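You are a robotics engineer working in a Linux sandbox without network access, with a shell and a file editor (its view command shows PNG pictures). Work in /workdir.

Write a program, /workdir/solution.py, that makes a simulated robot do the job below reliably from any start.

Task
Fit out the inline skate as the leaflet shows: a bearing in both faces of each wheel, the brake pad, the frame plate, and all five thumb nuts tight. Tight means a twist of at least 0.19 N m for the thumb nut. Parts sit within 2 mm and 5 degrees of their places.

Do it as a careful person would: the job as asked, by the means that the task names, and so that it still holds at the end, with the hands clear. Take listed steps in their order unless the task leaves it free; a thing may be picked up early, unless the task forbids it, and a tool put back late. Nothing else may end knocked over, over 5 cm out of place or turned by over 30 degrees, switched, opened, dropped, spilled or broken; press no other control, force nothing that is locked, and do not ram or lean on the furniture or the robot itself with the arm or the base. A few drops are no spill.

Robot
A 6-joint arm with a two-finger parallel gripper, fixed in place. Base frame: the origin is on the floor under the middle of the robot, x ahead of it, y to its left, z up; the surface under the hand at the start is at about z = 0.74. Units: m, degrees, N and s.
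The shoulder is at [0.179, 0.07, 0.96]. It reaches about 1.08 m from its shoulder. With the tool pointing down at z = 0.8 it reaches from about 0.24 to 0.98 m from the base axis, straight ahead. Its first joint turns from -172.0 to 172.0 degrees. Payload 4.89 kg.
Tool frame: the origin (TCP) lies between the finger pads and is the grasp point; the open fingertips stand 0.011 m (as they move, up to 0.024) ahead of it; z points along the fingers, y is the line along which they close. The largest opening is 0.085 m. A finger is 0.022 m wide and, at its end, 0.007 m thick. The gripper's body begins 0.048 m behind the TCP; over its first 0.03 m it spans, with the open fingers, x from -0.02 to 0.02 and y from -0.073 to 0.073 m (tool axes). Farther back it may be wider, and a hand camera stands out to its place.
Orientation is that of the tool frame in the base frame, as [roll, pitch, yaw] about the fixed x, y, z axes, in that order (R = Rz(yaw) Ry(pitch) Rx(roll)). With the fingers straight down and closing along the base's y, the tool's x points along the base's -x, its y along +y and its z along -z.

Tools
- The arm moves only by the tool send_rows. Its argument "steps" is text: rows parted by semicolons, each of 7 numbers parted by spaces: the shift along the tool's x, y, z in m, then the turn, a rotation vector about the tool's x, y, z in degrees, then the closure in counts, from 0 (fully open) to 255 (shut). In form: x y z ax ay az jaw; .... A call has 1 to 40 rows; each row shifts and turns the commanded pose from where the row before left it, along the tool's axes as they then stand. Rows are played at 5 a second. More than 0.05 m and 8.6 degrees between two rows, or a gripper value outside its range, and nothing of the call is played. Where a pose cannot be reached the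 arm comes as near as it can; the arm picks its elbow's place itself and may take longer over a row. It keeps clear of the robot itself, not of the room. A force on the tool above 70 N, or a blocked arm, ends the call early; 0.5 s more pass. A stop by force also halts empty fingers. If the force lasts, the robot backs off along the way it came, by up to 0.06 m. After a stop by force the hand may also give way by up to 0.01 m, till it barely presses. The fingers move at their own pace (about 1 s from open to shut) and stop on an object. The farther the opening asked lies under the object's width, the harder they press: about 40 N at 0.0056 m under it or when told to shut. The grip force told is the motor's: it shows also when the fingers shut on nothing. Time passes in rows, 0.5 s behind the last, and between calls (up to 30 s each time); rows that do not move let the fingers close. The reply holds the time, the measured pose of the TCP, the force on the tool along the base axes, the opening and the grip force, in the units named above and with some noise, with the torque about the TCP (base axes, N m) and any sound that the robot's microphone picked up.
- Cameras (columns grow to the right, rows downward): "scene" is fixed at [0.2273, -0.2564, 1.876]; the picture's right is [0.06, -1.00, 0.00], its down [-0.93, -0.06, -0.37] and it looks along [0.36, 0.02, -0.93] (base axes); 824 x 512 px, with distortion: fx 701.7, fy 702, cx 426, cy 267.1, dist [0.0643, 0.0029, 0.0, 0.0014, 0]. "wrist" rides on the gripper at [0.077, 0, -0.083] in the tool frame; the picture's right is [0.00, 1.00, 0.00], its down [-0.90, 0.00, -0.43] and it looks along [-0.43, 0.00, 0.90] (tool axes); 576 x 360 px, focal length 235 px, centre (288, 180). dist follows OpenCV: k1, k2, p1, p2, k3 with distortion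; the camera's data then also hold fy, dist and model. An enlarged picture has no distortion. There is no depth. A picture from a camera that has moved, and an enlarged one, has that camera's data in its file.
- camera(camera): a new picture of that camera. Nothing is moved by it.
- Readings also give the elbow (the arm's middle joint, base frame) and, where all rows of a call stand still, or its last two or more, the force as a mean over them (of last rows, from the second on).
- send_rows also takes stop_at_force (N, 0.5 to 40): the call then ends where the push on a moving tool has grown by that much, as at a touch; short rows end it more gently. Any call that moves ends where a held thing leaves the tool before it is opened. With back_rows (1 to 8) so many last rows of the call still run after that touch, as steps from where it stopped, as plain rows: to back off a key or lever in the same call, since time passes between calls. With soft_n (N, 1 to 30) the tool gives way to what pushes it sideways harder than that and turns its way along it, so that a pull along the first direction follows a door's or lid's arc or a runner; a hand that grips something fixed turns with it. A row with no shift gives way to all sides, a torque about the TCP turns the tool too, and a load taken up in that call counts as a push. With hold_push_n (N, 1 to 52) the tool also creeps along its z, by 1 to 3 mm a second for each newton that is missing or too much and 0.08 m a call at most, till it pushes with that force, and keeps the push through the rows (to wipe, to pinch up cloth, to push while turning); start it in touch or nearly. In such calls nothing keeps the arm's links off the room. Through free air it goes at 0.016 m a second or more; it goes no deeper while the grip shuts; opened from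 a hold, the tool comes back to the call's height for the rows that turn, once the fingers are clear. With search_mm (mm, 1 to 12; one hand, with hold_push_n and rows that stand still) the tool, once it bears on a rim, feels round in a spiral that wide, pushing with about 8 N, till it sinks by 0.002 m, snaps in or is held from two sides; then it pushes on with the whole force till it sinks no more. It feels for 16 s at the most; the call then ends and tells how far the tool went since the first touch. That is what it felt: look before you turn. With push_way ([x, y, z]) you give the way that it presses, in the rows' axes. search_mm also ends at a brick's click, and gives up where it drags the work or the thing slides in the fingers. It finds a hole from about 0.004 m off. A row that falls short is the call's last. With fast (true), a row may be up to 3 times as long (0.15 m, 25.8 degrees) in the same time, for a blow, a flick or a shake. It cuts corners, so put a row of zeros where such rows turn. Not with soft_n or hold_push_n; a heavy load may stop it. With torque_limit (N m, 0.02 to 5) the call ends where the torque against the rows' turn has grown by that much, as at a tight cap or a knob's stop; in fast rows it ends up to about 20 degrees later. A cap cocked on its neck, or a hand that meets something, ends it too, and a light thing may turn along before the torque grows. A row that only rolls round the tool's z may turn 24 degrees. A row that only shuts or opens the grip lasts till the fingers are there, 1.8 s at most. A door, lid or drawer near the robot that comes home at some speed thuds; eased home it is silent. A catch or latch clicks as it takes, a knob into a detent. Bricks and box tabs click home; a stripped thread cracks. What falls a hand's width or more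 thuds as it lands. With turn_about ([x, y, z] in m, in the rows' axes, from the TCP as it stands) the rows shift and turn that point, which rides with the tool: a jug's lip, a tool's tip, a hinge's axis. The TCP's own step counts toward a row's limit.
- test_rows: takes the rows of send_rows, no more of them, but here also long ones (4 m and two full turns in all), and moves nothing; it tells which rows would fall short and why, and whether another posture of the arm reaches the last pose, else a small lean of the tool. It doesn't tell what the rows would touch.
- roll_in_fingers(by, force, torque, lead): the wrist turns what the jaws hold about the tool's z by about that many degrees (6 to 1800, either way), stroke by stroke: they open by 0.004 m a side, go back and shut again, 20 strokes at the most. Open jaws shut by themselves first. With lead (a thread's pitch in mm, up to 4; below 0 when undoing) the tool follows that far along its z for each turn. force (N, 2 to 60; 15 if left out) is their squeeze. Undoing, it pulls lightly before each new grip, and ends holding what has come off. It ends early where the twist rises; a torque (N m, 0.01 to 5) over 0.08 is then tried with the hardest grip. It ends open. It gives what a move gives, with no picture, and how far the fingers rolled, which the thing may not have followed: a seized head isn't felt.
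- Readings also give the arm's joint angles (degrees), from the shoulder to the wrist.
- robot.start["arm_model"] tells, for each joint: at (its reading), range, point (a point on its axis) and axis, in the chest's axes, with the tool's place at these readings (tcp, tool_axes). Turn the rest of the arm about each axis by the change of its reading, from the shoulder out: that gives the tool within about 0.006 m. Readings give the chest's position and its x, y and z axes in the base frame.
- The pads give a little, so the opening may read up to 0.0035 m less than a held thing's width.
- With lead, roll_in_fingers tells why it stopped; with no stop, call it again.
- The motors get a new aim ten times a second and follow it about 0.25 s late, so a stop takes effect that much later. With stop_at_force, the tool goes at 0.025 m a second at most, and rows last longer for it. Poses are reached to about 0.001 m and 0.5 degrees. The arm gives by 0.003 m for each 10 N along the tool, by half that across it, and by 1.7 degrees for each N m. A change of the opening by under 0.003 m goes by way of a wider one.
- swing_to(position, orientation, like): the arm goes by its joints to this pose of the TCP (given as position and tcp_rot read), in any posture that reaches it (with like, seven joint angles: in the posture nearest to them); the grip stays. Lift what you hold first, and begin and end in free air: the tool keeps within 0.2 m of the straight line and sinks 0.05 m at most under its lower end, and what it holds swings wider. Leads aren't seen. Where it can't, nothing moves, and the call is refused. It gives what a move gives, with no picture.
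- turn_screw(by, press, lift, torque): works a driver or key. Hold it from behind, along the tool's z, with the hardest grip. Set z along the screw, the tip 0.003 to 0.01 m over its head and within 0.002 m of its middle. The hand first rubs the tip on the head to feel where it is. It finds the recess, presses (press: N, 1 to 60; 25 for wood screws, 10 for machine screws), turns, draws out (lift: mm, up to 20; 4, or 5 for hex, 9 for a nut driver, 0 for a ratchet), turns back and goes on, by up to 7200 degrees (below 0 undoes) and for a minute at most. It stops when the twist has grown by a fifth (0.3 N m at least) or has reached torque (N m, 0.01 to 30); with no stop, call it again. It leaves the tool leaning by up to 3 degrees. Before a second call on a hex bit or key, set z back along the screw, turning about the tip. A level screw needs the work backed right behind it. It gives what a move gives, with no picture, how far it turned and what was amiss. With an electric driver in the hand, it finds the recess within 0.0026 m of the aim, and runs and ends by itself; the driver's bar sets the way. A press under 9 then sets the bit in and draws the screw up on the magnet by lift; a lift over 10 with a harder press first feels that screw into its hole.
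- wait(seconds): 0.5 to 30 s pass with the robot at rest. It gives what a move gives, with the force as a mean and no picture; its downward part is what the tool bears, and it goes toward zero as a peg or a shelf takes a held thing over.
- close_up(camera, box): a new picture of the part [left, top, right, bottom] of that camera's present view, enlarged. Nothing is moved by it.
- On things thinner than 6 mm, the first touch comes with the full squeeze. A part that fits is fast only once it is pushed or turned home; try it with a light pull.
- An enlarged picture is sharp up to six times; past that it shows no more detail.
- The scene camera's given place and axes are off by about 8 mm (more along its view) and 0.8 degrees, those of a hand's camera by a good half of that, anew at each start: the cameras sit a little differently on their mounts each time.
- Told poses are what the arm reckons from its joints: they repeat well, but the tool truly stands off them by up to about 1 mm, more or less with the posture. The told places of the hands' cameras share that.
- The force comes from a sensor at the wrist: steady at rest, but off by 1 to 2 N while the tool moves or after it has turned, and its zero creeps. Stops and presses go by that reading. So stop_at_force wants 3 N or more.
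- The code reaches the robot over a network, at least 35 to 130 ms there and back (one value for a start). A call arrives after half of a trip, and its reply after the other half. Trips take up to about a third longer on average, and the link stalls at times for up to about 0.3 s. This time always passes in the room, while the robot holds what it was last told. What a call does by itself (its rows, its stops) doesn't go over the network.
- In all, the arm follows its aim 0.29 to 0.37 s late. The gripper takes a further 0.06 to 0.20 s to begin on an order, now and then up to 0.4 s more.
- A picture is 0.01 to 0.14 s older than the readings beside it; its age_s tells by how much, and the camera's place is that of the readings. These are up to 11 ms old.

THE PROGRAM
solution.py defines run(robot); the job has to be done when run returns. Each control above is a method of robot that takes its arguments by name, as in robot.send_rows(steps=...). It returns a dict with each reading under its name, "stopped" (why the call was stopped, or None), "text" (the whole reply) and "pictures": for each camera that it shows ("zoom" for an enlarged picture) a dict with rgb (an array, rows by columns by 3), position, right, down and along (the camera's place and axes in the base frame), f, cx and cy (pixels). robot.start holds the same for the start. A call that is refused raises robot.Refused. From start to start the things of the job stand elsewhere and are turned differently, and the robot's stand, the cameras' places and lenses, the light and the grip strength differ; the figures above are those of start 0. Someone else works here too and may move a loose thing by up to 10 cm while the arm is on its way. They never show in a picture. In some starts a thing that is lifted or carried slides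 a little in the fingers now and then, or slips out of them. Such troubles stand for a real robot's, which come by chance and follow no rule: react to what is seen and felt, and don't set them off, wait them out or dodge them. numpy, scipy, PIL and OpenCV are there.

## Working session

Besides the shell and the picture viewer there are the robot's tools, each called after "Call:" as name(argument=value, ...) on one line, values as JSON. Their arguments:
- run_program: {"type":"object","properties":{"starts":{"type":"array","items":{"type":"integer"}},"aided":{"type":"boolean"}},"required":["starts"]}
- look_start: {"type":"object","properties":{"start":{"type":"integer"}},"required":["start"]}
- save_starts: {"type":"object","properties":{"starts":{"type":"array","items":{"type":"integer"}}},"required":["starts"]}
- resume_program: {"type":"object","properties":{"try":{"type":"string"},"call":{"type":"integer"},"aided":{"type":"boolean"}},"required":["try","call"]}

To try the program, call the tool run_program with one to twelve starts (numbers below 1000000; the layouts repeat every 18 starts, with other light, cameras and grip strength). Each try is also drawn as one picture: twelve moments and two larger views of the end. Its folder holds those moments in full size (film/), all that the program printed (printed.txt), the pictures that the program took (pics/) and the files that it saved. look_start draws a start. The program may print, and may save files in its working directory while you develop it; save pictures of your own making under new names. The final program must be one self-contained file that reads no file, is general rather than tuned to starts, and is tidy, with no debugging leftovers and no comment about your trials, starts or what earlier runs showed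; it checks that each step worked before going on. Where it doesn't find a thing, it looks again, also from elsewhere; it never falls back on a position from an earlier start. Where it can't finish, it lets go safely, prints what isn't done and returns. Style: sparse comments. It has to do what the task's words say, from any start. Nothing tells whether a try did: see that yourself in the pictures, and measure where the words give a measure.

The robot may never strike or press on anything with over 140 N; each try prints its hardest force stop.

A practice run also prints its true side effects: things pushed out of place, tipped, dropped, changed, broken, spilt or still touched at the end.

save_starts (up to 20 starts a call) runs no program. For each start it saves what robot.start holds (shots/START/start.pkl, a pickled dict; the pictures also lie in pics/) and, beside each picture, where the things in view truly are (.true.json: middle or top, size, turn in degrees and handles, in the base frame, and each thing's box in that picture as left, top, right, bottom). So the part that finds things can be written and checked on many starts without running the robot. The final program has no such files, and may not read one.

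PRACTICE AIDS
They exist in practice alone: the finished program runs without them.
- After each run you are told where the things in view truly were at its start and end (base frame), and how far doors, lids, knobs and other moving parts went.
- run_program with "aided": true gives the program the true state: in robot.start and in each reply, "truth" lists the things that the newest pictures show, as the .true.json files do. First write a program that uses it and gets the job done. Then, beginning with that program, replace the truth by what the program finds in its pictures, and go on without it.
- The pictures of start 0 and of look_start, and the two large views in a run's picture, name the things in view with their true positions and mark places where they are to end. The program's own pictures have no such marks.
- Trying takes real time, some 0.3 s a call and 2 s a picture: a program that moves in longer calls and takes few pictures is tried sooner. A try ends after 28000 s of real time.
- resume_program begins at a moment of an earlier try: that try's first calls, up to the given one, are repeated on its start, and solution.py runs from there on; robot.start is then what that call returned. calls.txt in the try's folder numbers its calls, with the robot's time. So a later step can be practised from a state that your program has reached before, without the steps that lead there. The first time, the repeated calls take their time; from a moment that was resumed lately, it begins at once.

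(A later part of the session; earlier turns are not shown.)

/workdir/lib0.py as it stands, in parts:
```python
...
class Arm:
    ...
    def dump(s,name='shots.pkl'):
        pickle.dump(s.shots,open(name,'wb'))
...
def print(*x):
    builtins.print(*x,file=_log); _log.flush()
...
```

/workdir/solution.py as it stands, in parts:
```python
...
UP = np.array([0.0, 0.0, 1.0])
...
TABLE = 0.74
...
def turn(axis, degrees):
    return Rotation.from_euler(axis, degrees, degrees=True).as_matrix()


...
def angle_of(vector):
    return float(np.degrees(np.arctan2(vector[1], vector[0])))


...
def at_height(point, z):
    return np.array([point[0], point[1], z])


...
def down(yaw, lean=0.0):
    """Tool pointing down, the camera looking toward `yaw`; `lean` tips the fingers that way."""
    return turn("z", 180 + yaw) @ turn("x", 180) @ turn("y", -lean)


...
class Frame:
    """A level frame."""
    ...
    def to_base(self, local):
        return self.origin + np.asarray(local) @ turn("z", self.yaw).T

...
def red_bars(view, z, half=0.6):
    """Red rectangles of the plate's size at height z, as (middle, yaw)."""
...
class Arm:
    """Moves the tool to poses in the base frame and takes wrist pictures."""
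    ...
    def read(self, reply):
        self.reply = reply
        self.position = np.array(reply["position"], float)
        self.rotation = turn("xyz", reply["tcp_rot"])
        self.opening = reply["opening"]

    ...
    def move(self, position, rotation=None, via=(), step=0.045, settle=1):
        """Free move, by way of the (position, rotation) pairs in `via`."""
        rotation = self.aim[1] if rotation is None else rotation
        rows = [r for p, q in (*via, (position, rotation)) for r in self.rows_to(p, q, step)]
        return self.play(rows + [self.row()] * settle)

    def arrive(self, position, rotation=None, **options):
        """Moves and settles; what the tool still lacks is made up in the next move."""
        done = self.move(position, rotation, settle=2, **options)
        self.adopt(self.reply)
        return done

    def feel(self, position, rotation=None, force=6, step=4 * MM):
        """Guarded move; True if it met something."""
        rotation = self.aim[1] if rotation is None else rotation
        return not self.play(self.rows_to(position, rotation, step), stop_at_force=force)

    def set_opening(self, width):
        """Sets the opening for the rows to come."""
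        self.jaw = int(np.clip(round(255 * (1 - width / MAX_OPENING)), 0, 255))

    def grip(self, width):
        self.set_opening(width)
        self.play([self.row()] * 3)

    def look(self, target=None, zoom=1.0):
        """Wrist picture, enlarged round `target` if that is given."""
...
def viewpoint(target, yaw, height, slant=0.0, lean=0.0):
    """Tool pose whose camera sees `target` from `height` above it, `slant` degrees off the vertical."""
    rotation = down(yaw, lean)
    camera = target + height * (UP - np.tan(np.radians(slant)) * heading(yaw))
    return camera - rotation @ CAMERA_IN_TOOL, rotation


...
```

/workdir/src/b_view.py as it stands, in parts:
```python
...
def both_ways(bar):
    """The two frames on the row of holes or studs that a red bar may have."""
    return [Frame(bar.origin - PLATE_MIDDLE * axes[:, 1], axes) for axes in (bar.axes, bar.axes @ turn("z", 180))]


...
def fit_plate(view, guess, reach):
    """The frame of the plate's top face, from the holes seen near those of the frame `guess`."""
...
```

View /workdir/view/a.png

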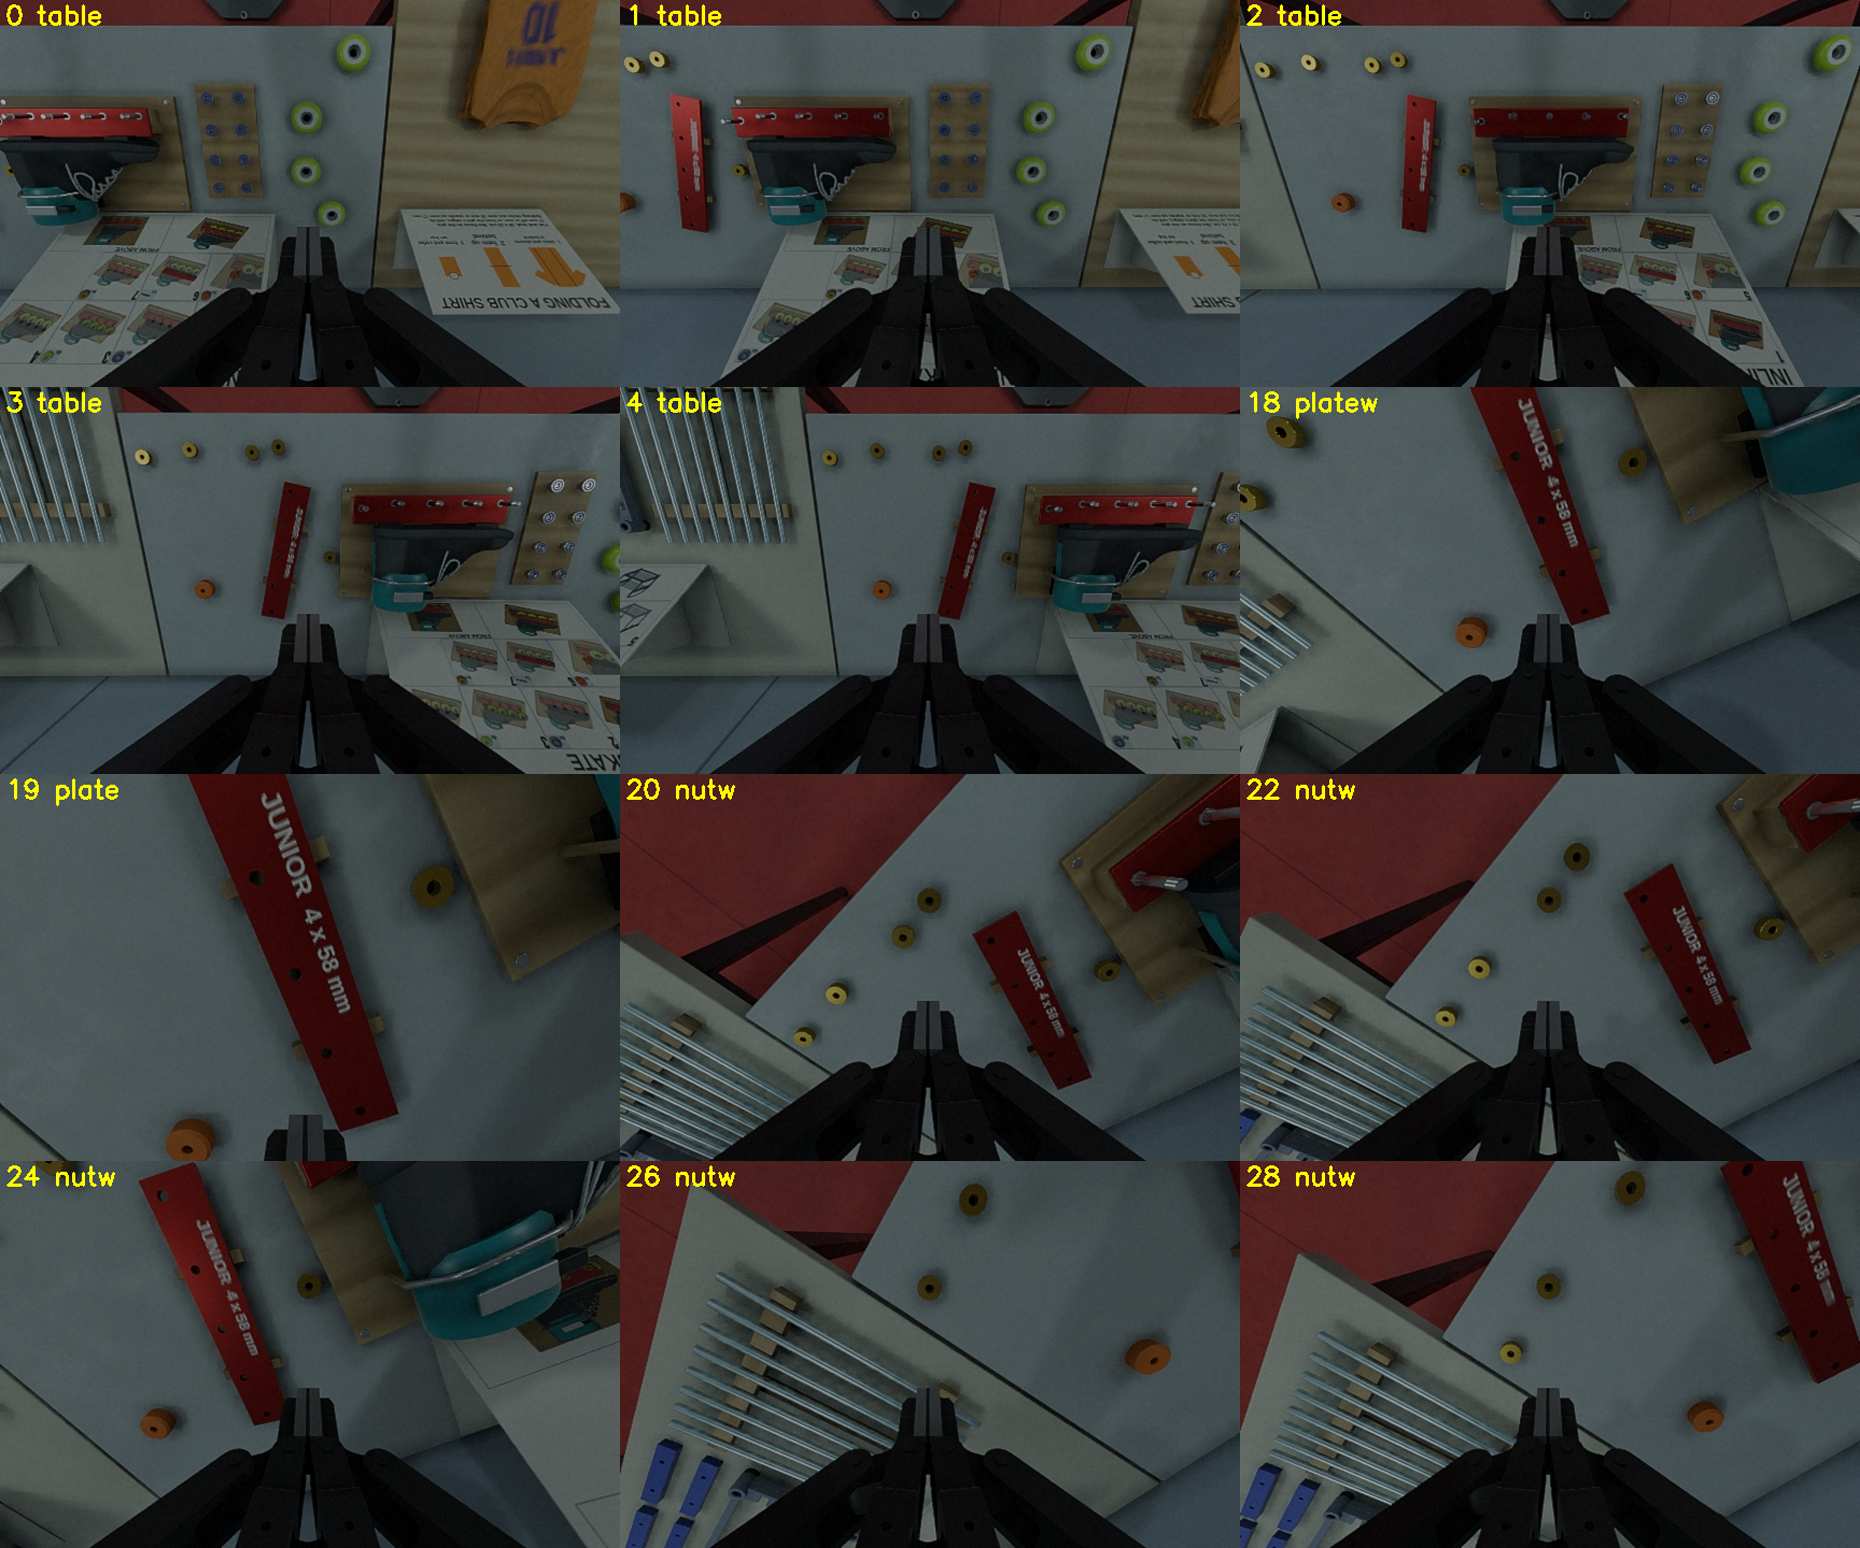

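```bash
cd /workdir && sed -n '/^def ramp/,$p' runs/010_start14/solution.py; tail -60 runs/010_start14/log.txt | cut -c1-260; cat runs/010_start14/printed.txt | tail -30
```

```text
def ramp(a,depth,n,tag):
    for i in range(n):
        mv(a,a.p-[0,0,depth/n],step=0.002,hold=1); brief(a,tag)
off=np.array([.0005,.0004,0])
ST=[np.array([x,y,0])+off for x,y in ((.6492,-.0374),(.6492,-.0994),(.6492,-.1614),(.6492,-.2234),(.6572,-.2804))]
Z=lambda z:np.array([0,0,z])
TIP=0.0232
def run(robot):
    a=Arm(robot)
    def bearing(B,S,zend):
        B=np.array([*B,0])+off
        mv(a,B+Z(0.88),down(0),jawfor(0.036))
        fine(a,B+Z(0.80)); mv(a,B+Z(0.754+TIP),step=0.01)
        grip(a,jawfor(0.019)); brief(a,'grip')
        mv(a,B+Z(0.88),step=0.02)
        fine(a,S+Z(0.88)); fine(a,S+Z(0.830+TIP))
        touch(a,zend+TIP,4);brief(a,'down')
        grip(a,jawfor(0.03))
        mv(a,S+Z(0.88))
    mv(a,[0.6,0.1,0.95],down(0))
    for k,B in enumerate([(.5864,.1096),(.5865,.1656),(.6424,.1095),(.6425,.1655)]): bearing(B,ST[k],0.7875)
    for k,W in enumerate([(.56,-.076),(.555,.279),(.72,.3),(.856,.307)]):
        W=np.array([*W,0])
        mv(a,W+Z(0.9),down(0),0)
        mv(a,W+Z(0.746+.0184),step=0.02); grip(a,255)
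        mv(a,W+Z(0.9)); 
        R=down(40);S=ST[k]
        fine(a,S+Z(0.9),R); fine(a,S+Z(0.842+0.0184))
        touch(a,0.795+0.0184,5); brief(a,'wheel down, bottom %.1f'%(a.r['position'][2]*1000-18.4-6))
        grip(a,jawfor(0.062)); brief(a,'open')
        zoom_at(a,S+Z(0.81),2)
        mv(a,S+Z(0.9))
    for k,B in enumerate([(.6984,.1094),(.6985,.1654),(.7545,.1092),(.7547,.1653)]): bearing(B,ST[k],0.8095)
    W=np.array([.617,-.476,0]); S=ST[4]
    mv(a,W+Z(0.9),down(0),jawfor(0.06)); mv(a,W+Z(0.746+.022),step=0.02); grip(a,255); brief(a,'pad')
    mv(a,W+Z(0.9)); fine(a,S+Z(0.9),down(45)); fine(a,S+Z(0.84+0.022));zoom_at(a,S+Z(0.85),2)
    touch(a,0.790+0.022,5); brief(a,'pad down'); grip(a,jawfor(0.043)); zoom_at(a,S+Z(0.81),2); mv(a,S+Z(0.92))
    u=np.array([np.cos(.14),np.sin(.14),0])
    P=np.array([0.7275,-0.3775,0])+0.1215*u
    mv(a,P+Z(0.92),down(8),jawfor(0.07)); mv(a,P+Z(0.745+0.02),step=0.02); a.pic(); grip(a,255); brief(a,'plate')
    mv(a,P+Z(0.80),step=0.01); mv(a,P+Z(0.90)); a.pic()
    Q=S+[0.003,0,0]
    mv(a,P+Z(0.90)+[-.15,0,0],down(-20),step=0.02)
    fine(a,Q+Z(0.90),down(-90)); fine(a,Q+Z(0.826+0.02)); a.pic(); brief(a,'hover')
    for i in range(6):
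        touch(a,a.p[2]-0.004,5,step=0.002); brief(a,'plate down')
    a.pic(); grip(a,jawfor(0.058)); a.pic(); mv(a,Q+Z(0.92)); a.pic()
    mv(a,[.65,-.15,.95],down(0)); a.pic()
grip 8.4 [586.8 109.6 776.8] cmdz 777.2 F [-0.1, -0.5, 0.4] M [0.06, -0.03, -0.01] op 0.0221 8.0 ['mean force: [-0.26, -0.5, 0.38]']
down 17.1 [649.9 -36.7 810.8] cmdz 810.7 F [0.6, -0.3, 0.0] M [0.04, 0.08, 0.01] op 0.0221 7.8 []
grip 26.1 [587.4 166.1 777.2] cmdz 777.2 F [0.1, -0.8, 0.3] M [0.1, 0.02, 0.01] op 0.0221 6.4 ['mean force: [0.14, -0.76, 0.32]']
down 35.5 [649.6 -99.  810.6] cmdz 810.7 F [-0.4, -0.6, 0.1] M [0.09, -0.07, 0.0] op 0.0221 6.9 []
grip 44.5 [642.9 109.5 777.8] cmdz 777.2 F [0.4, 0.2, 0.4] M [-0.03, 0.03, -0.02] op 0.0221 6.2 ['mean force: [0.37, 0.17, 0.45]']
down 53.9 [ 649.9 -161.   810.8] cmdz 810.7 F [0.2, -0.1, 0.4] M [0.01, 0.01, 0.04] op 0.0221 6.3 []
grip 63.5 [643.1 166.3 777.4] cmdz 777.2 F [0.3, 0.3, 0.6] M [-0.06, 0.05, 0.01] op 0.0221 6.1 ['mean force: [0.28, 0.2, 0.56]']
down 73.4 [ 650.  -222.6  810.6] cmdz 810.7 F [-0.1, 0.0, 0.3] M [-0.01, -0.03, 0.0] op 0.0221 6.8 []
wheel down, bottom 792.4 90.8 [650.  -37.  816.8] cmdz 816.8 F [0.2, -0.1, 1.0] M [0.04, -0.01, 0.0] op 0.0568 32.4 ['stopped in row 16: force; ']
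open 92.3 [648.5 -36.9 816.7] cmdz 816.8 F [-3.3, 0.1, -0.7] M [0.09, 0.0, -0.05] op 0.0619 0.1 ['mean force: [-3.05, 0.16, -0.29]']
wheel down, bottom 789.8 109.6 [649.6 -98.9 814.2] cmdz 813.4 F [-0.4, -0.5, -0.5] M [0.07, -0.1, 0.02] op 0.0581 32.9 []
open 111.0 [649.6 -98.9 814.2] cmdz 813.4 F [0.0, -0.8, 0.3] M [0.1, -0.01, 0.01] op 0.0615 0.0 ['mean force: [-0.26, -0.59, 0.21]']
wheel down, bottom 793.1 129.5 [ 649.6 -160.7  817.5] cmdz 817.5 F [0.4, 0.1, -1.1] M [-0.01, 0.0, -0.03] op 0.0564 32.8 ['stopped in row 16: force; ']
open 131.0 [ 649.6 -160.6  817.6] cmdz 817.5 F [-0.1, 0.2, -0.3] M [-0.03, -0.01, -0.03] op 0.0619 0.0 ['mean force: [0.03, 0.19, -0.35]']
wheel down, bottom 789.0 149.9 [ 649.8 -222.3  813.4] cmdz 813.4 F [0.0, -1.5, 0.8] M [0.04, 0.08, 0.01] op 0.0575 32.5 []
open 151.4 [ 649.4 -222.4  813.4] cmdz 813.4 F [-2.1, -0.2, -0.2] M [-0.05, -0.01, -0.07] op 0.0612 0.1 ['mean force: [-2.38, -0.05, -0.56]']
grip 159.7 [699.3 109.  778.4] cmdz 777.2 F [0.3, 1.1, -0.6] M [-0.21, 0.05, -0.05] op 0.0221 9.5 ['mean force: [0.28, 1.22, -0.46]']
down 166.7 [649.8 -36.8 840.9] cmdz 840.9 F [0.0, 0.3, -0.9] M [-0.04, 0.02, -0.02] op 0.0221 9.4 ['stopped in row 7: force; ']
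grip 175.6 [699.8 166.3 777.6] cmdz 777.2 F [0.4, 0.1, -0.3] M [-0.02, 0.04, 0.0] op 0.0221 6.2 ['mean force: [0.33, -0.01, -0.29]']
down 183.1 [649.4 -98.8 832.8] cmdz 832.7 F [0.8, 0.2, -0.3] M [-0.1, 0.05, 0.01] op 0.0207 3.8 []
grip 192.3 [754.6 109.3 778. ] cmdz 777.2 F [-0.7, 1.2, -0.2] M [-0.15, -0.1, -0.01] op 0.0221 9.3 ['mean force: [-0.65, 1.0, -0.06]']
down 200.1 [ 650.2 -161.1  833.3] cmdz 832.7 F [0.5, 0.2, -0.6] M [-0.03, 0.08, -0.01] op 0.0221 9.4 []
grip 210.5 [755.3 165.8 777.9] cmdz 777.2 F [0.3, -0.2, 0.1] M [0.01, 0.03, 0.01] op 0.0221 9.6 ['mean force: [0.28, -0.32, -0.01]']
down 218.7 [ 650.3 -222.7  838.1] cmdz 838.1 F [-0.1, -0.5, 0.3] M [0.07, -0.02, -0.02] op 0.0221 8.9 ['stopped in row 7: force; ']
pad 227.4 [ 617.  -476.1  767. ] cmdz 768.0 F [0.0, 0.1, -0.3] M [0.0, 0.02, 0.0] op 0.0371 32.4 ['mean force: [0.02, 0.0, -0.27]']
pad down 236.6 [ 657.9 -280.   814.2] cmdz 814.2 F [-0.3, 0.4, 0.4] M [-0.08, -0.05, 0.01] op 0.0371 31.9 ['stopped in row 17: force; ']
plate 245.9 [ 847.9 -360.2  764.8] cmdz 765.0 F [-0.1, 1.5, -0.8] M [-0.27, -0.03, -0.06] op 0.05 32.9 ['mean force: [-0.23, 1.36, -0.86]']
hover 256.3 [ 661.7 -279.6  848.2] cmdz 846.0 F [-4.6, 2.9, 0.5] M [-0.5, 0.05, 0.14] op 0.0544 29.4 ['mean force: [-2.91, 2.13, 0.28]']
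plate down 257.6 [ 661.9 -280.5  845.4] cmdz 842.0 F [-2.3, -0.3, 4.9] M [-0.03, 0.12, 0.32] op 0.0544 29.7 []
plate down 258.8 [ 661.7 -280.4  841.1] cmdz 838.0 F [-1.9, -3.6, 2.8] M [0.14, 0.03, 0.29] op 0.0544 28.8 []
plate down 260.2 [ 662.2 -279.6  839.8] cmdz 839.8 F [-1.0, -0.2, 2.0] M [-0.01, -0.13, 0.01] op 0.0544 28.8 ['stopped in row 3: force; ']
plate down 261.7 [ 662.3 -279.7  839.6] cmdz 839.6 F [0.4, 0.4, 1.3] M [-0.04, 0.06, 0.02] op 0.0541 28.8 ['stopped in row 3: force; ']
plate down 263.0 [ 662.2 -279.9  839.6] cmdz 839.6 F [-0.2, -0.5, 0.4] M [0.01, -0.07, 0.01] op 0.0541 28.7 ['stopped in row 3: force; ']
plate down 264.3 [ 662.1 -280.   839.6] cmdz 839.6 F [0.0, 0.3, 0.6] M [-0.11, -0.04, 0.01] op 0.0541 28.5 ['stopped in row 3: force; ']
```

```bash
cd /workdir && for r in 007 008 009 011; do echo "=== $r"; sed -n '/^def ramp/,$p' runs/${r}_start14/solution.py | tail -n +4 | head -70; done | cut -c1-220
```

```text
=== 007
=== 008
=== 009
def run(robot):
    a=Arm(robot)
    off=np.array([.0005,.0004,0])
    ST=[np.array([.6492,y,0])+off for y in (-.0374,-.0994,-.1614,-.2234)]
    Z=lambda z:np.array([0,0,z])
    TIP=0.0232
    def bearing(B,S,zend):
        B=np.array([*B,0])+off
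        mv(a,B+Z(0.9),down(0),jawfor(0.036))
        fine(a,B+Z(0.80)); mv(a,B+Z(0.756+TIP),step=0.01); brief(a,'at bearing')
        grip(a,255); brief(a,'grip')
        mv(a,B+Z(0.80),step=0.005);brief(a,'lifted')
        mv(a,B+Z(0.88))
        fine(a,S+Z(0.88)); fine(a,S+Z(0.832+TIP)); brief(a,'hover')
        zoom_at(a,S+Z(0.835),3)
        a.send(a.rows(S+Z(0.829+TIP)))
        touch(a,zend+TIP,4);brief(a,'down')
        zoom_at(a,S+Z(zend),3)
        grip(a,jawfor(0.03)); brief(a,'open')
        zoom_at(a,S+Z(zend),3)
    def press(S,z0,w,depth=0.012,n=6):
        mv(a,S+Z(z0+TIP)); grip(a,jawfor(w))
        touch(a,z0-0.02+TIP,4); brief(a,'touch tip z %.1f'%(a.r['position'][2]*1000-23.2))
        ramp(a,depth,n,'press')
        mv(a,S+Z(z0+TIP)); zoom_at(a,S+Z(z0-.005),3)
        mv(a,S+Z(0.9))
    mv(a,[0.6,0.1,0.95],down(0))
    bearing([.5864,.1096],ST[1],0.7875)
    press(ST[1],0.803,0.012,0.004,2)
    W=np.array([.56,-.076,0])
    mv(a,W+Z(0.9),down(0),0)
    mv(a,W+Z(0.747+.0184),step=0.02); grip(a,255); brief(a,'wheel')
    mv(a,W+Z(0.88)); 
    R=down(40);S=ST[1]
    fine(a,S+Z(0.88),R); fine(a,S+Z(0.842+0.0184)); zoom_at(a,S+Z(0.84),2)
    touch(a,0.790+0.0184,5); brief(a,'wheel down, bottom %.1f'%(a.r['position'][2]*1000-18.4-7))
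    zoom_at(a,S+Z(0.81),2)
    grip(a,jawfor(0.063)); brief(a,'open')
    zoom_at(a,S+Z(0.81),2)
    mv(a,S+Z(0.86)); mv(a,S+Z(0.86),down(0))
    press(S,0.822,0.024,0.014,7)
    bearing([.5865,.1656],ST[1],0.8095)
    press(S,0.822,0.012,0.014,7)
=== 011
off=np.array([.0005,.0004,0])
ST=[np.array([x,y,0])+off for x,y in ((.6495,-.0374),(.6495,-.0994),(.6495,-.1614),(.6495,-.2234),(.6575,-.2804))]
Z=lambda z:np.array([0,0,z])
TIP=0.0232
def run(robot):
    a=Arm(robot); a.R=down(45); a.jaw=jawfor(0.043)
    u=np.array([np.cos(.14),np.sin(.14),0])
    P=np.array([0.7275,-0.3775,0])+0.0175*u
    mv(a,P+Z(0.92),down(8),jawfor(0.07)); fine(a,P+Z(0.80)); mv(a,P+Z(0.7525+0.02),step=0.01); grip(a,255); brief(a,'plate')
    mv(a,P+Z(0.80),step=0.01); mv(a,P+Z(0.90),step=0.02); a.pic()
    R=down(-90)@Rot.from_euler('x',-16,degrees=True).as_matrix()
    h=np.array([0.015,-0.011,0.0205])
    mv(a,P+Z(0.90)+[-.15,0,0],down(-20),step=0.02)
    mv(a,ST[2]+Z(0.88)-down(-90)@h-[.03,0,0],down(-90),step=0.02)
    fine(a,ST[2]+Z(0.85)-R@h,R); fine(a,ST[2]+Z(0.832)-R@h); a.pic(); brief(a,'hover')
    touch(a,a.p[2]-0.012,4,step=0.001); brief(a,'plate down, hole z %.1f'%((a.r['position'][2]+(R@h)[2])*1000))
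    a.pic(); a.pic([330,180,530,305],'scene'); grip(a,jawfor(0.056)); a.pic(); mv(a,a.p+Z(0.05)); a.pic()
    for k in (1,3,0):
        Q=ST[k]+[0,-.03,0]
        mv(a,Q+Z(0.87),down(0),255); touch(a,0.83,8);brief(a,'press %.1f'%(a.r['position'][2]*1000-23.2)); mv(a,Q+Z(0.87))
    N=np.array([.568,-.614,0]); S=ST[2]
    mv(a,N+Z(0.88),down(0),jawfor(0.045)); fine(a,N+Z(0.80)); mv(a,N+Z(0.7425+TIP),step=0.01); grip(a,jawfor(0.021)); brief(a,'nut')
    mv(a,N+Z(0.88),step=0.02); fine(a,S+Z(0.88)); fine(a,S+Z(0.835+TIP)); zoom_at(a,S+Z(0.835),3)
    touch(a,0.82+TIP,4,step=0.001); brief(a,'nut bottom %.1f'%(a.r['position'][2]*1000-23.2-2.5)); zoom_at(a,S+Z(0.835),3)
    for by in (360,720,1800,1800):
        a.take(robot.roll_in_fingers(by=by,force=15,torque=0.25,lead=1.25)); brief(a,'roll'); print(a.r['tcp_rot']); zoom_at(a,S+Z(0.83),3)
```

```bash
cd /workdir && ls runs/016_start4/pics | head -30; cat runs/016_start4/pics/*zoom*.json | head -40; du -sh runs; df -h . | tail -1; head -20 runs/016_start4/calls.txt | cut -c1-200; nproc; python3 -c "
from PIL import Image;import glob
for f in sorted(glob.glob('runs/016_start4/pics/*.png'))[:14]: print(f,Image.open(f).size)"
```

```text
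000_scene.json
000_scene.png
000_wrist.json
000_wrist.png
004_wrist.json
004_wrist.png
006_wrist.json
006_wrist.png
009_wrist.json
009_wrist.png
011_wrist.json
011_wrist.png
013_wrist.json
013_wrist.png
016_wrist.json
016_wrist.png
017_scene.json
017_scene.png
026_zoom.json
026_zoom.png
029_zoom.json
029_zoom.png
031_zoom.json
031_zoom.png
033_zoom.json
033_zoom.png
036_zoom.json
036_zoom.png
038_zoom.json
038_zoom.png
{"position": [0.6969, 0.216, 0.9926], "right": [-0.9999, 0.0011, -0.0116], "down": [-0.0039, 0.9044, 0.4266], "along": [0.0109, 0.4266, -0.9044], "f": 1173.3, "cx": 290.5, "cy": 900.0, "age_s": 0.032}{"position": [0.6995, -0.054, 0.9951], "right": [-1.0, 0.0015, 0.0028], "down": [0.0026, 0.9015, 0.4327], "along": [-0.0019, 0.4327, -0.9016], "f": 1173.3, "cx": 290.5, "cy": 740.0, "age_s": 0.024}{"position": [0.6983, -0.1157, 0.9967], "right": [-1.0, 0.0012, -0.007], "down": [-0.0019, 0.9037, 0.4281], "along": [0.0068, 0.4281, -0.9036], "f": 1173.3, "cx": 285.5, "cy": 735.0, "age_s": 0.049}{"position": [0.7, -0.1773, 0.9958], "right": [-1.0, 0.0006, 0.0014], "down": [0.0011, 0.9025, 0.4305], "along": [-0.001, 0.4305, -0.9025], "f": 1173.3, "cx": 285.5, "cy": 745.0, "age_s": 0.051}{"position": [0.7072, -0.2354, 0.9961], "right": [-1.0, 0.0008, 0.0017], "down": [0.0014, 0.9025, 0.4306], "along": [-0.0012, 0.4306, -0.9025], "f": 1173.3, "cx": 290.5, "cy": 735.0, "age_s": 0.046}{"position": [0.6566, 0.1355, 1.0081], "right": [-0.003, 1.0, -0.0015], "down": [0.9006, 0.0033, 0.4346], "along": [0.4346, -0.0, -0.9006], "f": 422.4, "cx": 289.8, "cy": 297.0, "age_s": 0.036}{"position": [0.701, 0.0433, 1.009], "right": [-1.0, 0.003, -0.0024], "down": [0.0018, 0.9006, 0.4348], "along": [0.0034, 0.4348, -0.9005], "f": 422.4, "cx": 286.2, "cy": 221.4, "age_s": 0.03}{"position":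 [0.7022, 0.226, 1.0088], "right": [1.0, -0.0011, -0.0014], "down": [-0.0004, -0.9021, 0.4314], "along": [-0.0018, -0.4314, -0.9021], "f": 422.4, "cx": 288.0, "cy": 221.4, "age_s": 0.025}{"position": [0.6761, 0.1597, 1.1497], "right": [0.7114, 0.7028, 0.0057], "down": [0.6312, -0.6422, 0.4349], "along": [0.3093, -0.3059, -0.9004], "f": 422.4, "cx": 289.8, "cy": 324.0, "age_s": 0.03}{"position": [0.5729, 0.0057, 1.1495], "right": [-0.7092, 0.705, -0.0], "down": [0.6368, 0.6406, 0.4289], "along": [0.3024, 0.3042, -0.9033], "f": 422.4, "cx": 288.0, "cy": 183.6, "age_s": 0.03}{"position": [0.6126, 0.1342, 0.9482], "right": [-0.0005, 1.0, -0.0036], "down": [0.9008, 0.0021, 0.4342], "along": [0.4342, -0.003, -0.9008], "f": 422.4, "cx": 286.2, "cy": 183.6, "age_s": 0.035}{"position": [0.561, -0.1757, 1.0119], "right": [0.3328, 0.9431, -0.0035], "down": [0.852, -0.299, 0.4296], "along": [0.4042, -0.1459, -0.903], "f": 1173.3, "cx": 285.5, "cy": 495.0, "age_s": 0.027}{"position": [0.7013, -0.3247, 1.0069], "right": [0.4533, 0.8913, 0.0023], "down": [0.8042, -0.4101, 0.4303], "along": [0.3845, -0.1932, -0.9027], "f": 352.0, "cx": 288.0, "cy": 270.0, "age_s": 0.043}{"position": [0.7193, -0.4573, 1.0032], "right": [0.572, 0.8202, 0.0023], "down": [0.7406, -0.5178, 0.4283], "along": [0.3525, -0.2433, -0.9036], "f": 1173.3, "cx": 290.5, "cy": 250.0, "age_s": 0.046}{"position": [0.6156, -0.4049, 1.0031], "right": [0.5876, 0.8091, -0.003], "down": [0.7295, -0.5281, 0.4347], "along": [0.3501, -0.2576, -0.9006], "f": 1173.3, "cx": 280.5, "cy": 510.0, "age_s": 0.052}362M	runs
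/dev/vda        252G  1.8G   80G   3% /
1 1.5 s send_rows
2 5.3 s send_rows
3 5.4 s camera
4 9.2 s send_rows
5 9.4 s camera
6 11.4 s send_rows
7 11.6 s camera
8 13.6 s send_rows
9 13.7 s camera
10 15.6 s send_rows
11 15.7 s camera
12 16.7 s send_rows
13 16.9 s camera
14 17.0 s camera
15 21.2 s send_rows
16 24.2 s send_rows
17 28.8 s send_rows
18 30.2 s send_rows
19 31.6 s send_rows
20 35.0 s send_rows
2
runs/016_start4/pics/000_scene.png (824, 512)
runs/016_start4/pics/000_wrist.png (576, 360)
runs/016_start4/pics/004_wrist.png (576, 360)
runs/016_start4/pics/006_wrist.png (576, 360)
runs/016_start4/pics/009_wrist.png (576, 360)
runs/016_start4/pics/011_wrist.png (576, 360)
runs/016_start4/pics/013_wrist.png (576, 360)
runs/016_start4/pics/016_wrist.png (576, 360)
runs/016_start4/pics/017_scene.png (824, 512)
runs/016_start4/pics/026_zoom.png (576, 360)
runs/016_start4/pics/029_zoom.png (576, 360)
runs/016_start4/pics/031_zoom.png (576, 360)
runs/016_start4/pics/033_zoom.png (576, 360)
runs/016_start4/pics/036_zoom.png (576, 360)
```

```bash
cd /workdir && cat > src/z_debug.py <<'EOF'


import pickle, builtins, sys, traceback
np.set_printoptions(precision=2, suppress=True, linewidth=220)
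_log = open('log.txt', 'w')
SHOTS = []
STATE = {}
def log(*x):
    builtins.print(*[round(v, 3) if isinstance(v, float) else v for v in x], file=_log); _log.flush()
def print(*x):
    builtins.print(*x); log('PRINT', *x)
def extra(reply):
    skip = ('time_s','position','tcp_rot','wrist_force','moment','opening','gripper_force','joint angles','elbow','chest position','chest axes',"joints allow a turn about the tool's z of", 'mean force', 'truth')
    return [l[:170] for l in reply['text'].split('\n') if l.split(':')[0] not in skip and l.strip()]
def caller():
    return '/'.join(f.name for f in traceback.extract_stack()[::-1] if f.filename == caller.__code__.co_filename and f.name not in ('trace', 'caller', 'play', 'look', '_look', 'run', 'move', 'feel', 'arrive', '_run'))[:46]
def trace(arm, rows, limits):
    r = arm.reply
    log('      ', STATE['calls'], r['time_s'], caller(), len(rows), limits or '', np.array(r['position']) * 1000, 'yaw %.0f' % angle_of(-arm.rotation[:, 0]), 'lag %.1f' % (arm.lag() * 1000), 'F', r['wrist_force'], 'op', r['opening'], r['gripper_force'], extra(r) or '')
_plain_look = Arm.look
def _look(self, target=None, zoom=1.0):
    v = _plain_look(self, target, zoom)
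    SHOTS.append(dict(tag=caller(), call=STATE['calls'], p=self.position, R=self.rotation, target=target, mount=self.mount, opening=self.opening, told=v.told.origin))
    return v
Arm.look = _look
class Counting:
    def __init__(s, robot): s.r = robot; s.start = robot.start; s.Refused = robot.Refused; STATE['calls'] = 0
    def __getattr__(s, name):
        def call(**k):
            reply = getattr(s.r, name)(**k); STATE['calls'] += 1
            if 'truth' in reply: STATE['truth'] = reply['truth']
            return reply
        return call
_run = run
def run(robot):
    try: _run(Counting(robot))
    except Exception: log(traceback.format_exc()); raise
    finally: pickle.dump(SHOTS, open('shots.pkl', 'wb'))
EOF
cat > build.py <<'EOF'
import sys,re
# build.py debug|final [main file...]
mode=sys.argv[1]; mains=sys.argv[2:] or ['d_room','e_job']
parts=[open(f'/workdir/src/{n}.py').read().strip('\n') for n in ['a_head','b_view','c_arm',*mains]]
text='\n\n\n'.join(parts)+'\n'
if mode=='debug': text=re.sub(r'#D ','',text)+open('/workdir/src/z_debug.py').read()
else: text=re.sub(r'(?m)^ *#D .*\n','',text)
open('/workdir/solution.py','w').write(text); compile(text,'solution.py','exec'); print(len(text.split('\n')),'lines')
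EOF
cat > src/exp2.py <<'EOF'
def run(robot):
    a = Arm(robot); a.set_opening(0.043)
    def where(tag):
        robot.camera(camera='wrist')
        t = [t for t in STATE['truth'] if 'plate' in t['name']]
        log(tag, *((t[0]['centre'], t[0]['yaw'], t[0]['tilt'], t[0]['foot_top_z']) if t else ()))
        return t[0] if t else None
    sk = Frame(np.array([.6497, -.1585, TABLE]), turn('z', -90))
    # sole height
    a.set_opening(0)
    for u in (-.1, -.06, -.02, .017, .06, .09):
        p = sk.to_base([u, .0445, .135])
        a.move(p + .03 * UP, down(-90)); a.move(p); a.feel(p - .03 * UP, force=4, step=.001); log('sole', u, a.position[2] * 1000 - 23.2); a.move(p + .03 * UP)
    P = np.array([0.7275, -0.3775, .758])
    a.set_opening(.07)
    a.move(at_height(a.position, .95))
    a.arrive(*viewpoint(P, 8, .33, 12)); v = a.look()
    t = where('rest')
    bars = red_bars(v, .758); log(bars)
    for b in bars:
        for f in both_ways(b): log(fit_plate(v, f, .005))
    plate = Frame(at_height(t['centre'], .758), turn('z', 8)); plate.origin = plate.origin - .011 * plate.axes[:, 1]
    g = np.array([.010, .011, -.006 - .003 + .020])
    a.move(plate.to_base(g) + .05 * UP, down(8)); a.feel(plate.to_base(g)); a.grip(0); where('grip')
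    held = Frame(a.rotation.T @ (plate.origin - a.position), a.rotation.T @ plate.axes)
    a.move(a.position + .03 * UP, step=.01); a.move(at_height(a.position, .9), step=.02); where('up')
    def pose(z, roll):
        axes = sk.axes @ turn('x', roll)
        R = axes @ held.axes.T
        origin = sk.to_base([0, 0, z]) + .006 * axes[:, 2]
        return origin - R @ held.origin, R
    p, R = pose(.13, 0)
    a.move(p, R, via=[(at_height(a.position, .9) - [.12, 0, 0], down(-20)), (p - [.06, 0, 0], R)], step=.02); where('over')
    a.arrive(*pose(.095, 25)); a.arrive(*pose(.092, 25)); where('hover'); a.look(); robot.close_up(camera='scene', box=[330, 180, 530, 305])
    a.feel(*pose(.080, 25), force=5, step=.001); where('down')
    log('hole bottom', (a.position + a.rotation @ held.to_base([0, 0, -.006]))[2] * 1000)
    a.grip(.056); where('open'); a.look()
    a.move(a.position - .04 * a.rotation[:, 2], step=.01); where('away')
    a.set_opening(0)
    for u in (-.028, .034, -.09, .093):
        p = sk.to_base([u, 0, .135])
        a.move(p, down(-90)); a.feel(p - .045 * UP, force=8, step=.002); log('press', u, a.position[2] * 1000 - 23.2); where('pressed'); a.move(p)
EOF
python3 build.py debug exp2
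```

```text
623 lines
```

Call:
resume_program(try="010_start14", call=132, aided=true)

```text
start 14: the program ran to its end; ended at 342 s after 65 calls; force stops 0; side effects: none; picture: runs/017_start14/film.png
truly, at the start (base frame, m): ball bearing middle [0.587, 0.166, 0.76], turned -90.0 degrees; ball bearing middle [0.587, 0.11, 0.76], turned -90.0 degrees; ball bearing middle [0.643, 0.166, 0.76], turned -90.0 degrees; ball bearing middle [0.643, 0.11, 0.76], turned -90.0 degrees; ball bearing middle [0.699, 0.166, 0.76], turned -90.0 degrees; ball bearing middle [0.699, 0.11, 0.76], turned -90.0 degrees; ball bearing middle [0.755, 0.166, 0.76], turned -90.0 degrees; ball bearing middle [0.755, 0.11, 0.76], turned -90.0 degrees; skate wheel middle [0.555, 0.279, 0.751], turned -31.0 degrees; skate wheel middle [0.72, 0.3, 0.751], turned 47.0 degrees; skate wheel middle [0.56, -0.076, 0.751], turned 169.0 degrees; skate wheel middle [0.856, 0.307, 0.751], turned 64.0 degrees; brake pad middle [0.617, -0.476, 0.751], turned 28.0 degrees; outer frame plate middle [0.728, -0.377, 0.755], turned 8.0 degrees; thumb nut middle [0.779, -0.583, 0.747], turned 36.0 degrees; thumb nut middle [0.568, -0.614, 0.747], turned -104.0 degrees
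truly, at the end (base frame, m): ball bearing middle [0.65, -0.099, 0.805], turned -107.0 degrees; ball bearing middle [0.65, -0.037, 0.805], turned -90.0 degrees; skate wheel middle [0.65, -0.099, 0.798], turned 9.0 degrees; skate wheel middle [0.65, -0.161, 0.798], turned 85.0 degrees; skate wheel middle [0.65, -0.037, 0.798], turned -153.0 degrees; skate wheel middle [0.65, -0.222, 0.798], turned 104.0 degrees; brake pad middle [0.658, -0.28, 0.798], turned 73.0 degrees; outer frame plate middle [0.66, -0.158, 0.813], turned -90.0 degrees; thumb nut middle [0.779, -0.583, 0.747], turned 36.0 degrees; thumb nut middle [0.568, -0.614, 0.747], turned -104.0 degrees; thumb nut middle [0.621, -0.666, 0.747], turned 178.0 degrees; thumb nut middle [0.543, -0.473, 0.747], turned -96.0 degrees; thumb nut middle [0.894, -0.458, 0.747], turned -4.0 degrees; frame rest middle [0.728, -0.378, 0.746], turned 8.0 degrees; leaflet middle [0.949, -0.02, 0.873], turned -90.0 degrees; bearing board middle [0.671, 0.138, 0.751], turned -90.0 degrees
```

```bash
cd /workdir && cut -c1-250 runs/017_start14/log.txt
```

```text
       1 243.8  17  [694.1 -58.3 905.5] yaw -90 lag 0.5 F [-0.5, 3.1, -3.5] op 0.0 23.9 
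       2 244.6  1  [693.7 -58.5 874.9] yaw -90 lag 0.7 F [-0.2, 3.3, -3.2] op 0.0 24.6 
       3 248.9  31 {'stop_at_force': 4} [693.8 -58.5 859.5] yaw -90 lag 14.6 F [-0.5, 0.0, 0.6] op 0.0 24.4 ["stopped in row 19: the force on the tool changed by as much as was asked; the commanded pose now lies on the row's line, as far along as the
sole -0.1 836.3
       4 249.9  2  [693.6 -58.4 905.2] yaw -90 lag 0.6 F [-0.1, -0.3, -0.4] op 0.0 24.4 
       5 250.8  1  [694.2 -98.5 904.4] yaw -90 lag 0.8 F [0.1, 0.3, -0.7] op 0.0 23.6 
       6 251.6  1  [693.9 -98.2 874.8] yaw -90 lag 0.6 F [-0.2, -0.6, -0.2] op 0.0 24.0 
       7 255.2  31 {'stop_at_force': 4} [694.  -98.3 863. ] yaw -90 lag 18.1 F [-0.1, 0.1, 0.3] op 0.0 23.8 ["stopped in row 15: the force on the tool changed by as much as was asked; the commanded pose now lies on the row's line, as far along as the
sole -0.06 839.8
       8 256.0  1  [693.7 -98.3 905.3] yaw -90 lag 0.7 F [0.5, 0.7, -0.4] op 0.0 24.1 
       9 256.9  1  [ 693.9 -139.1  905.3] yaw -90 lag 1.0 F [0.4, 0.2, 0.5] op 0.0 24.6 
       10 257.7  1  [ 694.1 -138.3  874.9] yaw -90 lag 0.5 F [0.5, 0.1, -0.1] op 0.0 24.5 
       11 261.5  31 {'stop_at_force': 4} [ 693.8 -138.6  862.7] yaw -90 lag 18.0 F [0.1, 0.3, -0.1] op 0.0 23.6 ["stopped in row 16: the force on the tool changed by as much as was asked; the commanded pose now lies on the row's line, as far along as
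sole -0.02 839.5
       12 262.3  1  [ 694.3 -138.5  904.6] yaw -90 lag 0.5 F [0.0, 0.0, -0.6] op 0.0 24.4 
       13 263.2  1  [ 694.6 -175.9  905.1] yaw -90 lag 0.9 F [0.0, 0.0, -0.5] op 0.0 23.7 
       14 264.0  1  [ 694.8 -174.8  875.1] yaw -90 lag 1.3 F [-0.4, 0.0, -0.5] op 0.0 23.9 
       15 267.9  31 {'stop_at_force': 4} [ 694.5 -175.3  861.2] yaw -90 lag 16.6 F [0.1, -0.9, 0.9] op 0.0 23.6 ["stopped in row 17: the force on the tool changed by as much as was asked; the commanded pose now lies on the row's line, as far along as
sole 0.017 838.0
       16 268.8  1  [ 694.4 -176.3  905.5] yaw -90 lag 1.1 F [0.2, -0.5, -0.4] op 0.0 24.1 
       17 269.8  1  [ 694.5 -219.   904.9] yaw -90 lag 0.9 F [0.0, -0.2, 0.2] op 0.0 24.1 
       18 270.6  1  [ 694.8 -219.1  875. ] yaw -90 lag 1.0 F [0.1, -0.1, 0.5] op 0.0 24.2 
       19 274.9  31 {'stop_at_force': 4} [ 694.3 -219.   859.5] yaw -90 lag 14.7 F [0.2, -1.0, 0.3] op 0.0 23.6 ["stopped in row 19: the force on the tool changed by as much as was asked; the commanded pose now lies on the row's line, as far along as
sole 0.06 836.3
       20 276.0  2  [ 694.3 -217.7  905. ] yaw -90 lag 0.9 F [-0.1, -0.9, -0.6] op 0.0 23.5 
       21 276.8  1  [ 693.5 -248.4  904.9] yaw -90 lag 1.0 F [0.5, -0.3, -0.2] op 0.0 24.0 
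       22 277.6  1  [ 693.7 -248.6  875.1] yaw -90 lag 0.8 F [-0.2, 0.4, -0.1] op 0.0 24.0 
       23 282.3  31 {'stop_at_force': 4} [ 694.1 -248.5  856.5] yaw -90 lag 11.8 F [0.1, 0.0, 0.8] op 0.0 24.2 ["stopped in row 21: the force on the tool changed by as much as was asked; the commanded pose now lies on the row's line, as far along as 
sole 0.09 833.3
       24 283.5  2  [ 693.9 -248.2  905. ] yaw -90 lag 0.5 F [-0.4, -0.1, 0.1] op 0.0 24.2 
       25 284.5  2  [ 693.9 -248.2  950.6] yaw -90 lag 0.9 F [0.3, -0.4, -0.4] op 0.05 0.0 
       26 288.1  15  [ 734.4 -375.9 1005. ] yaw 8 lag 0.8 F [0.4, -2.3, 1.7] op 0.07 0.1 
rest [0.728, -0.377, 0.755] 8.0 0 [0.752, 0.758]
[Frame(origin=array([ 0.73, -0.38,  0.76]), axes=array([[ 0.99, -0.15,  0.  ],
       [ 0.15,  0.99,  0.  ],
       [ 0.  ,  0.  ,  1.  ]]))]
None
None
       29 290.2  5  [ 738.3 -376.6  819.4] yaw 8 lag 1.6 F [0.8, -2.5, 2.7] op 0.07 0.0 
       30 293.5  13 {'stop_at_force': 6} [ 738.3 -377.   769.5] yaw 8 lag 1.9 F [-0.4, 0.3, -0.2] op 0.07 0.1 
       31 295.3 grip 3  [ 738.3 -376.9  769.7] yaw 8 lag 1.8 F [-0.1, 0.0, -0.3] op 0.05 32.4 
grip [0.728, -0.379, 0.755] 8.0 0 [0.752, 0.758]
       33 296.8  4  [ 739.1 -377.9  800.6] yaw 8 lag 1.9 F [-0.4, 0.3, -2.1] op 0.05 32.6 
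       34 298.6  6  [ 739.1 -378.   900.5] yaw 8 lag 0.8 F [-0.2, 0.1, -2.2] op 0.05 32.8 
up [0.729, -0.38, 0.883] 8.0 1 [0.878, 0.888]
       36 303.5  21  [ 659.4 -169.   887.8] yaw -89 lag 0.6 F [-1.3, 2.1, -4.1] op 0.05 33.4 
over [0.659, -0.159, 0.87] -90.0 1 [0.865, 0.875]
       38 305.4  6  [ 650.5 -169.4  855.6] yaw -90 lag 1.2 F [-0.5, 3.0, -4.2] op 0.05 33.5 
       39 306.9  4  [ 651.5 -168.6  851.8] yaw -90 lag 0.8 F [-0.6, 2.5, -4.5] op 0.05 33.1 
hover [0.66, -0.158, 0.836] -90.0 25 [0.821, 0.85]
       43 309.6  12 {'stop_at_force': 5} [ 651.5 -168.4  845.6] yaw -90 lag 5.8 F [-0.4, 0.8, -0.3] op 0.05 32.8 ["stopped in row 10: the force on the tool changed by as much as was asked; the commanded pose now lies on the row's line, as far along a
down [0.66, -0.158, 0.829] -90.0 25 [0.816, 0.843]
hole bottom 825.53
       45 311.1 grip 3  [ 651.5 -169.3  845.5] yaw -90 lag 1.3 F [-0.4, 0.5, -0.8] op 0.056 0.0 
open [0.66, -0.158, 0.813] -90.0 1 [0.809, 0.816]
       48 312.7  4  [ 634.5 -169.5  881.8] yaw -90 lag 0.7 F [0.8, 0.4, -0.5] op 0.056 0.0 
away [0.66, -0.158, 0.813] -90.0 1 [0.809, 0.816]
       50 314.3  4  [ 649.2 -130.2  874.6] yaw -90 lag 1.1 F [-0.2, -0.6, 0.5] op 0.0 26.1 
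       51 319.3  23 {'stop_at_force': 8} [ 649.6 -130.8  838.4] yaw -90 lag 8.8 F [-0.4, -0.4, 1.3] op 0.0 26.4 ["stopped in row 22: the force on the tool changed by as much as was asked; the commanded pose now lies on the row's line, as far along as
press -0.028 815.2
pressed [0.66, -0.158, 0.812] -90.0 1 [0.809, 0.816]
       53 320.2  1  [ 649.8 -130.8  875. ] yaw -90 lag 0.4 F [-0.2, -0.2, 0.1] op 0.0 26.1 
       54 321.2  2  [ 649.8 -192.4  875.1] yaw -90 lag 0.6 F [0.2, -0.2, -0.5] op 0.0 26.8 
       55 326.1  23 {'stop_at_force': 8} [ 649.9 -192.2  838.5] yaw -90 lag 8.8 F [-0.1, 0.6, 0.6] op 0.0 26.4 ["stopped in row 22: the force on the tool changed by as much as was asked; the commanded pose now lies on the row's line, as far along as 
press 0.034 815.3
pressed [0.66, -0.158, 0.812] -90.0 1 [0.809, 0.816]
       57 327.0  1  [ 648.8 -192.2  874.3] yaw -90 lag 1.4 F [-0.6, 0.0, -0.4] op 0.0 25.8 
       58 328.5  3  [649.5 -68.8 874.6] yaw -90 lag 0.7 F [-0.2, -0.7, 0.3] op 0.0 26.4 
       59 333.4  23 {'stop_at_force': 8} [649.8 -68.6 838.4] yaw -90 lag 8.8 F [-0.3, 0.1, 0.3] op 0.0 26.0 ["stopped in row 22: the force on the tool changed by as much as was asked; the commanded pose now lies on the row's line, as far along as the
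press -0.09 815.2
pressed [0.66, -0.158, 0.812] -90.0 1 [0.809, 0.816]
       61 334.3  1  [649.6 -68.6 874.8] yaw -90 lag 0.3 F [-0.3, 0.9, -0.4] op 0.0 26.5 
       62 335.9  5  [ 649.8 -252.6  874.9] yaw -90 lag 1.2 F [-0.2, 0.7, 0.0] op 0.0 26.5 
       63 340.9  23 {'stop_at_force': 8} [ 649.9 -251.5  838.4] yaw -90 lag 8.5 F [-0.9, 0.1, 0.8] op 0.0 26.2 ["stopped in row 22: the force on the tool changed by as much as was asked; the commanded pose now lies on the row's line, as far along as 
press 0.093 815.2
pressed [0.66, -0.158, 0.812] -90.0 1 [0.809, 0.816]
       65 341.8  1  [ 649.8 -251.5  875. ] yaw -90 lag 0.2 F [0.1, -0.2, -0.1] op 0.0 26.3 
```

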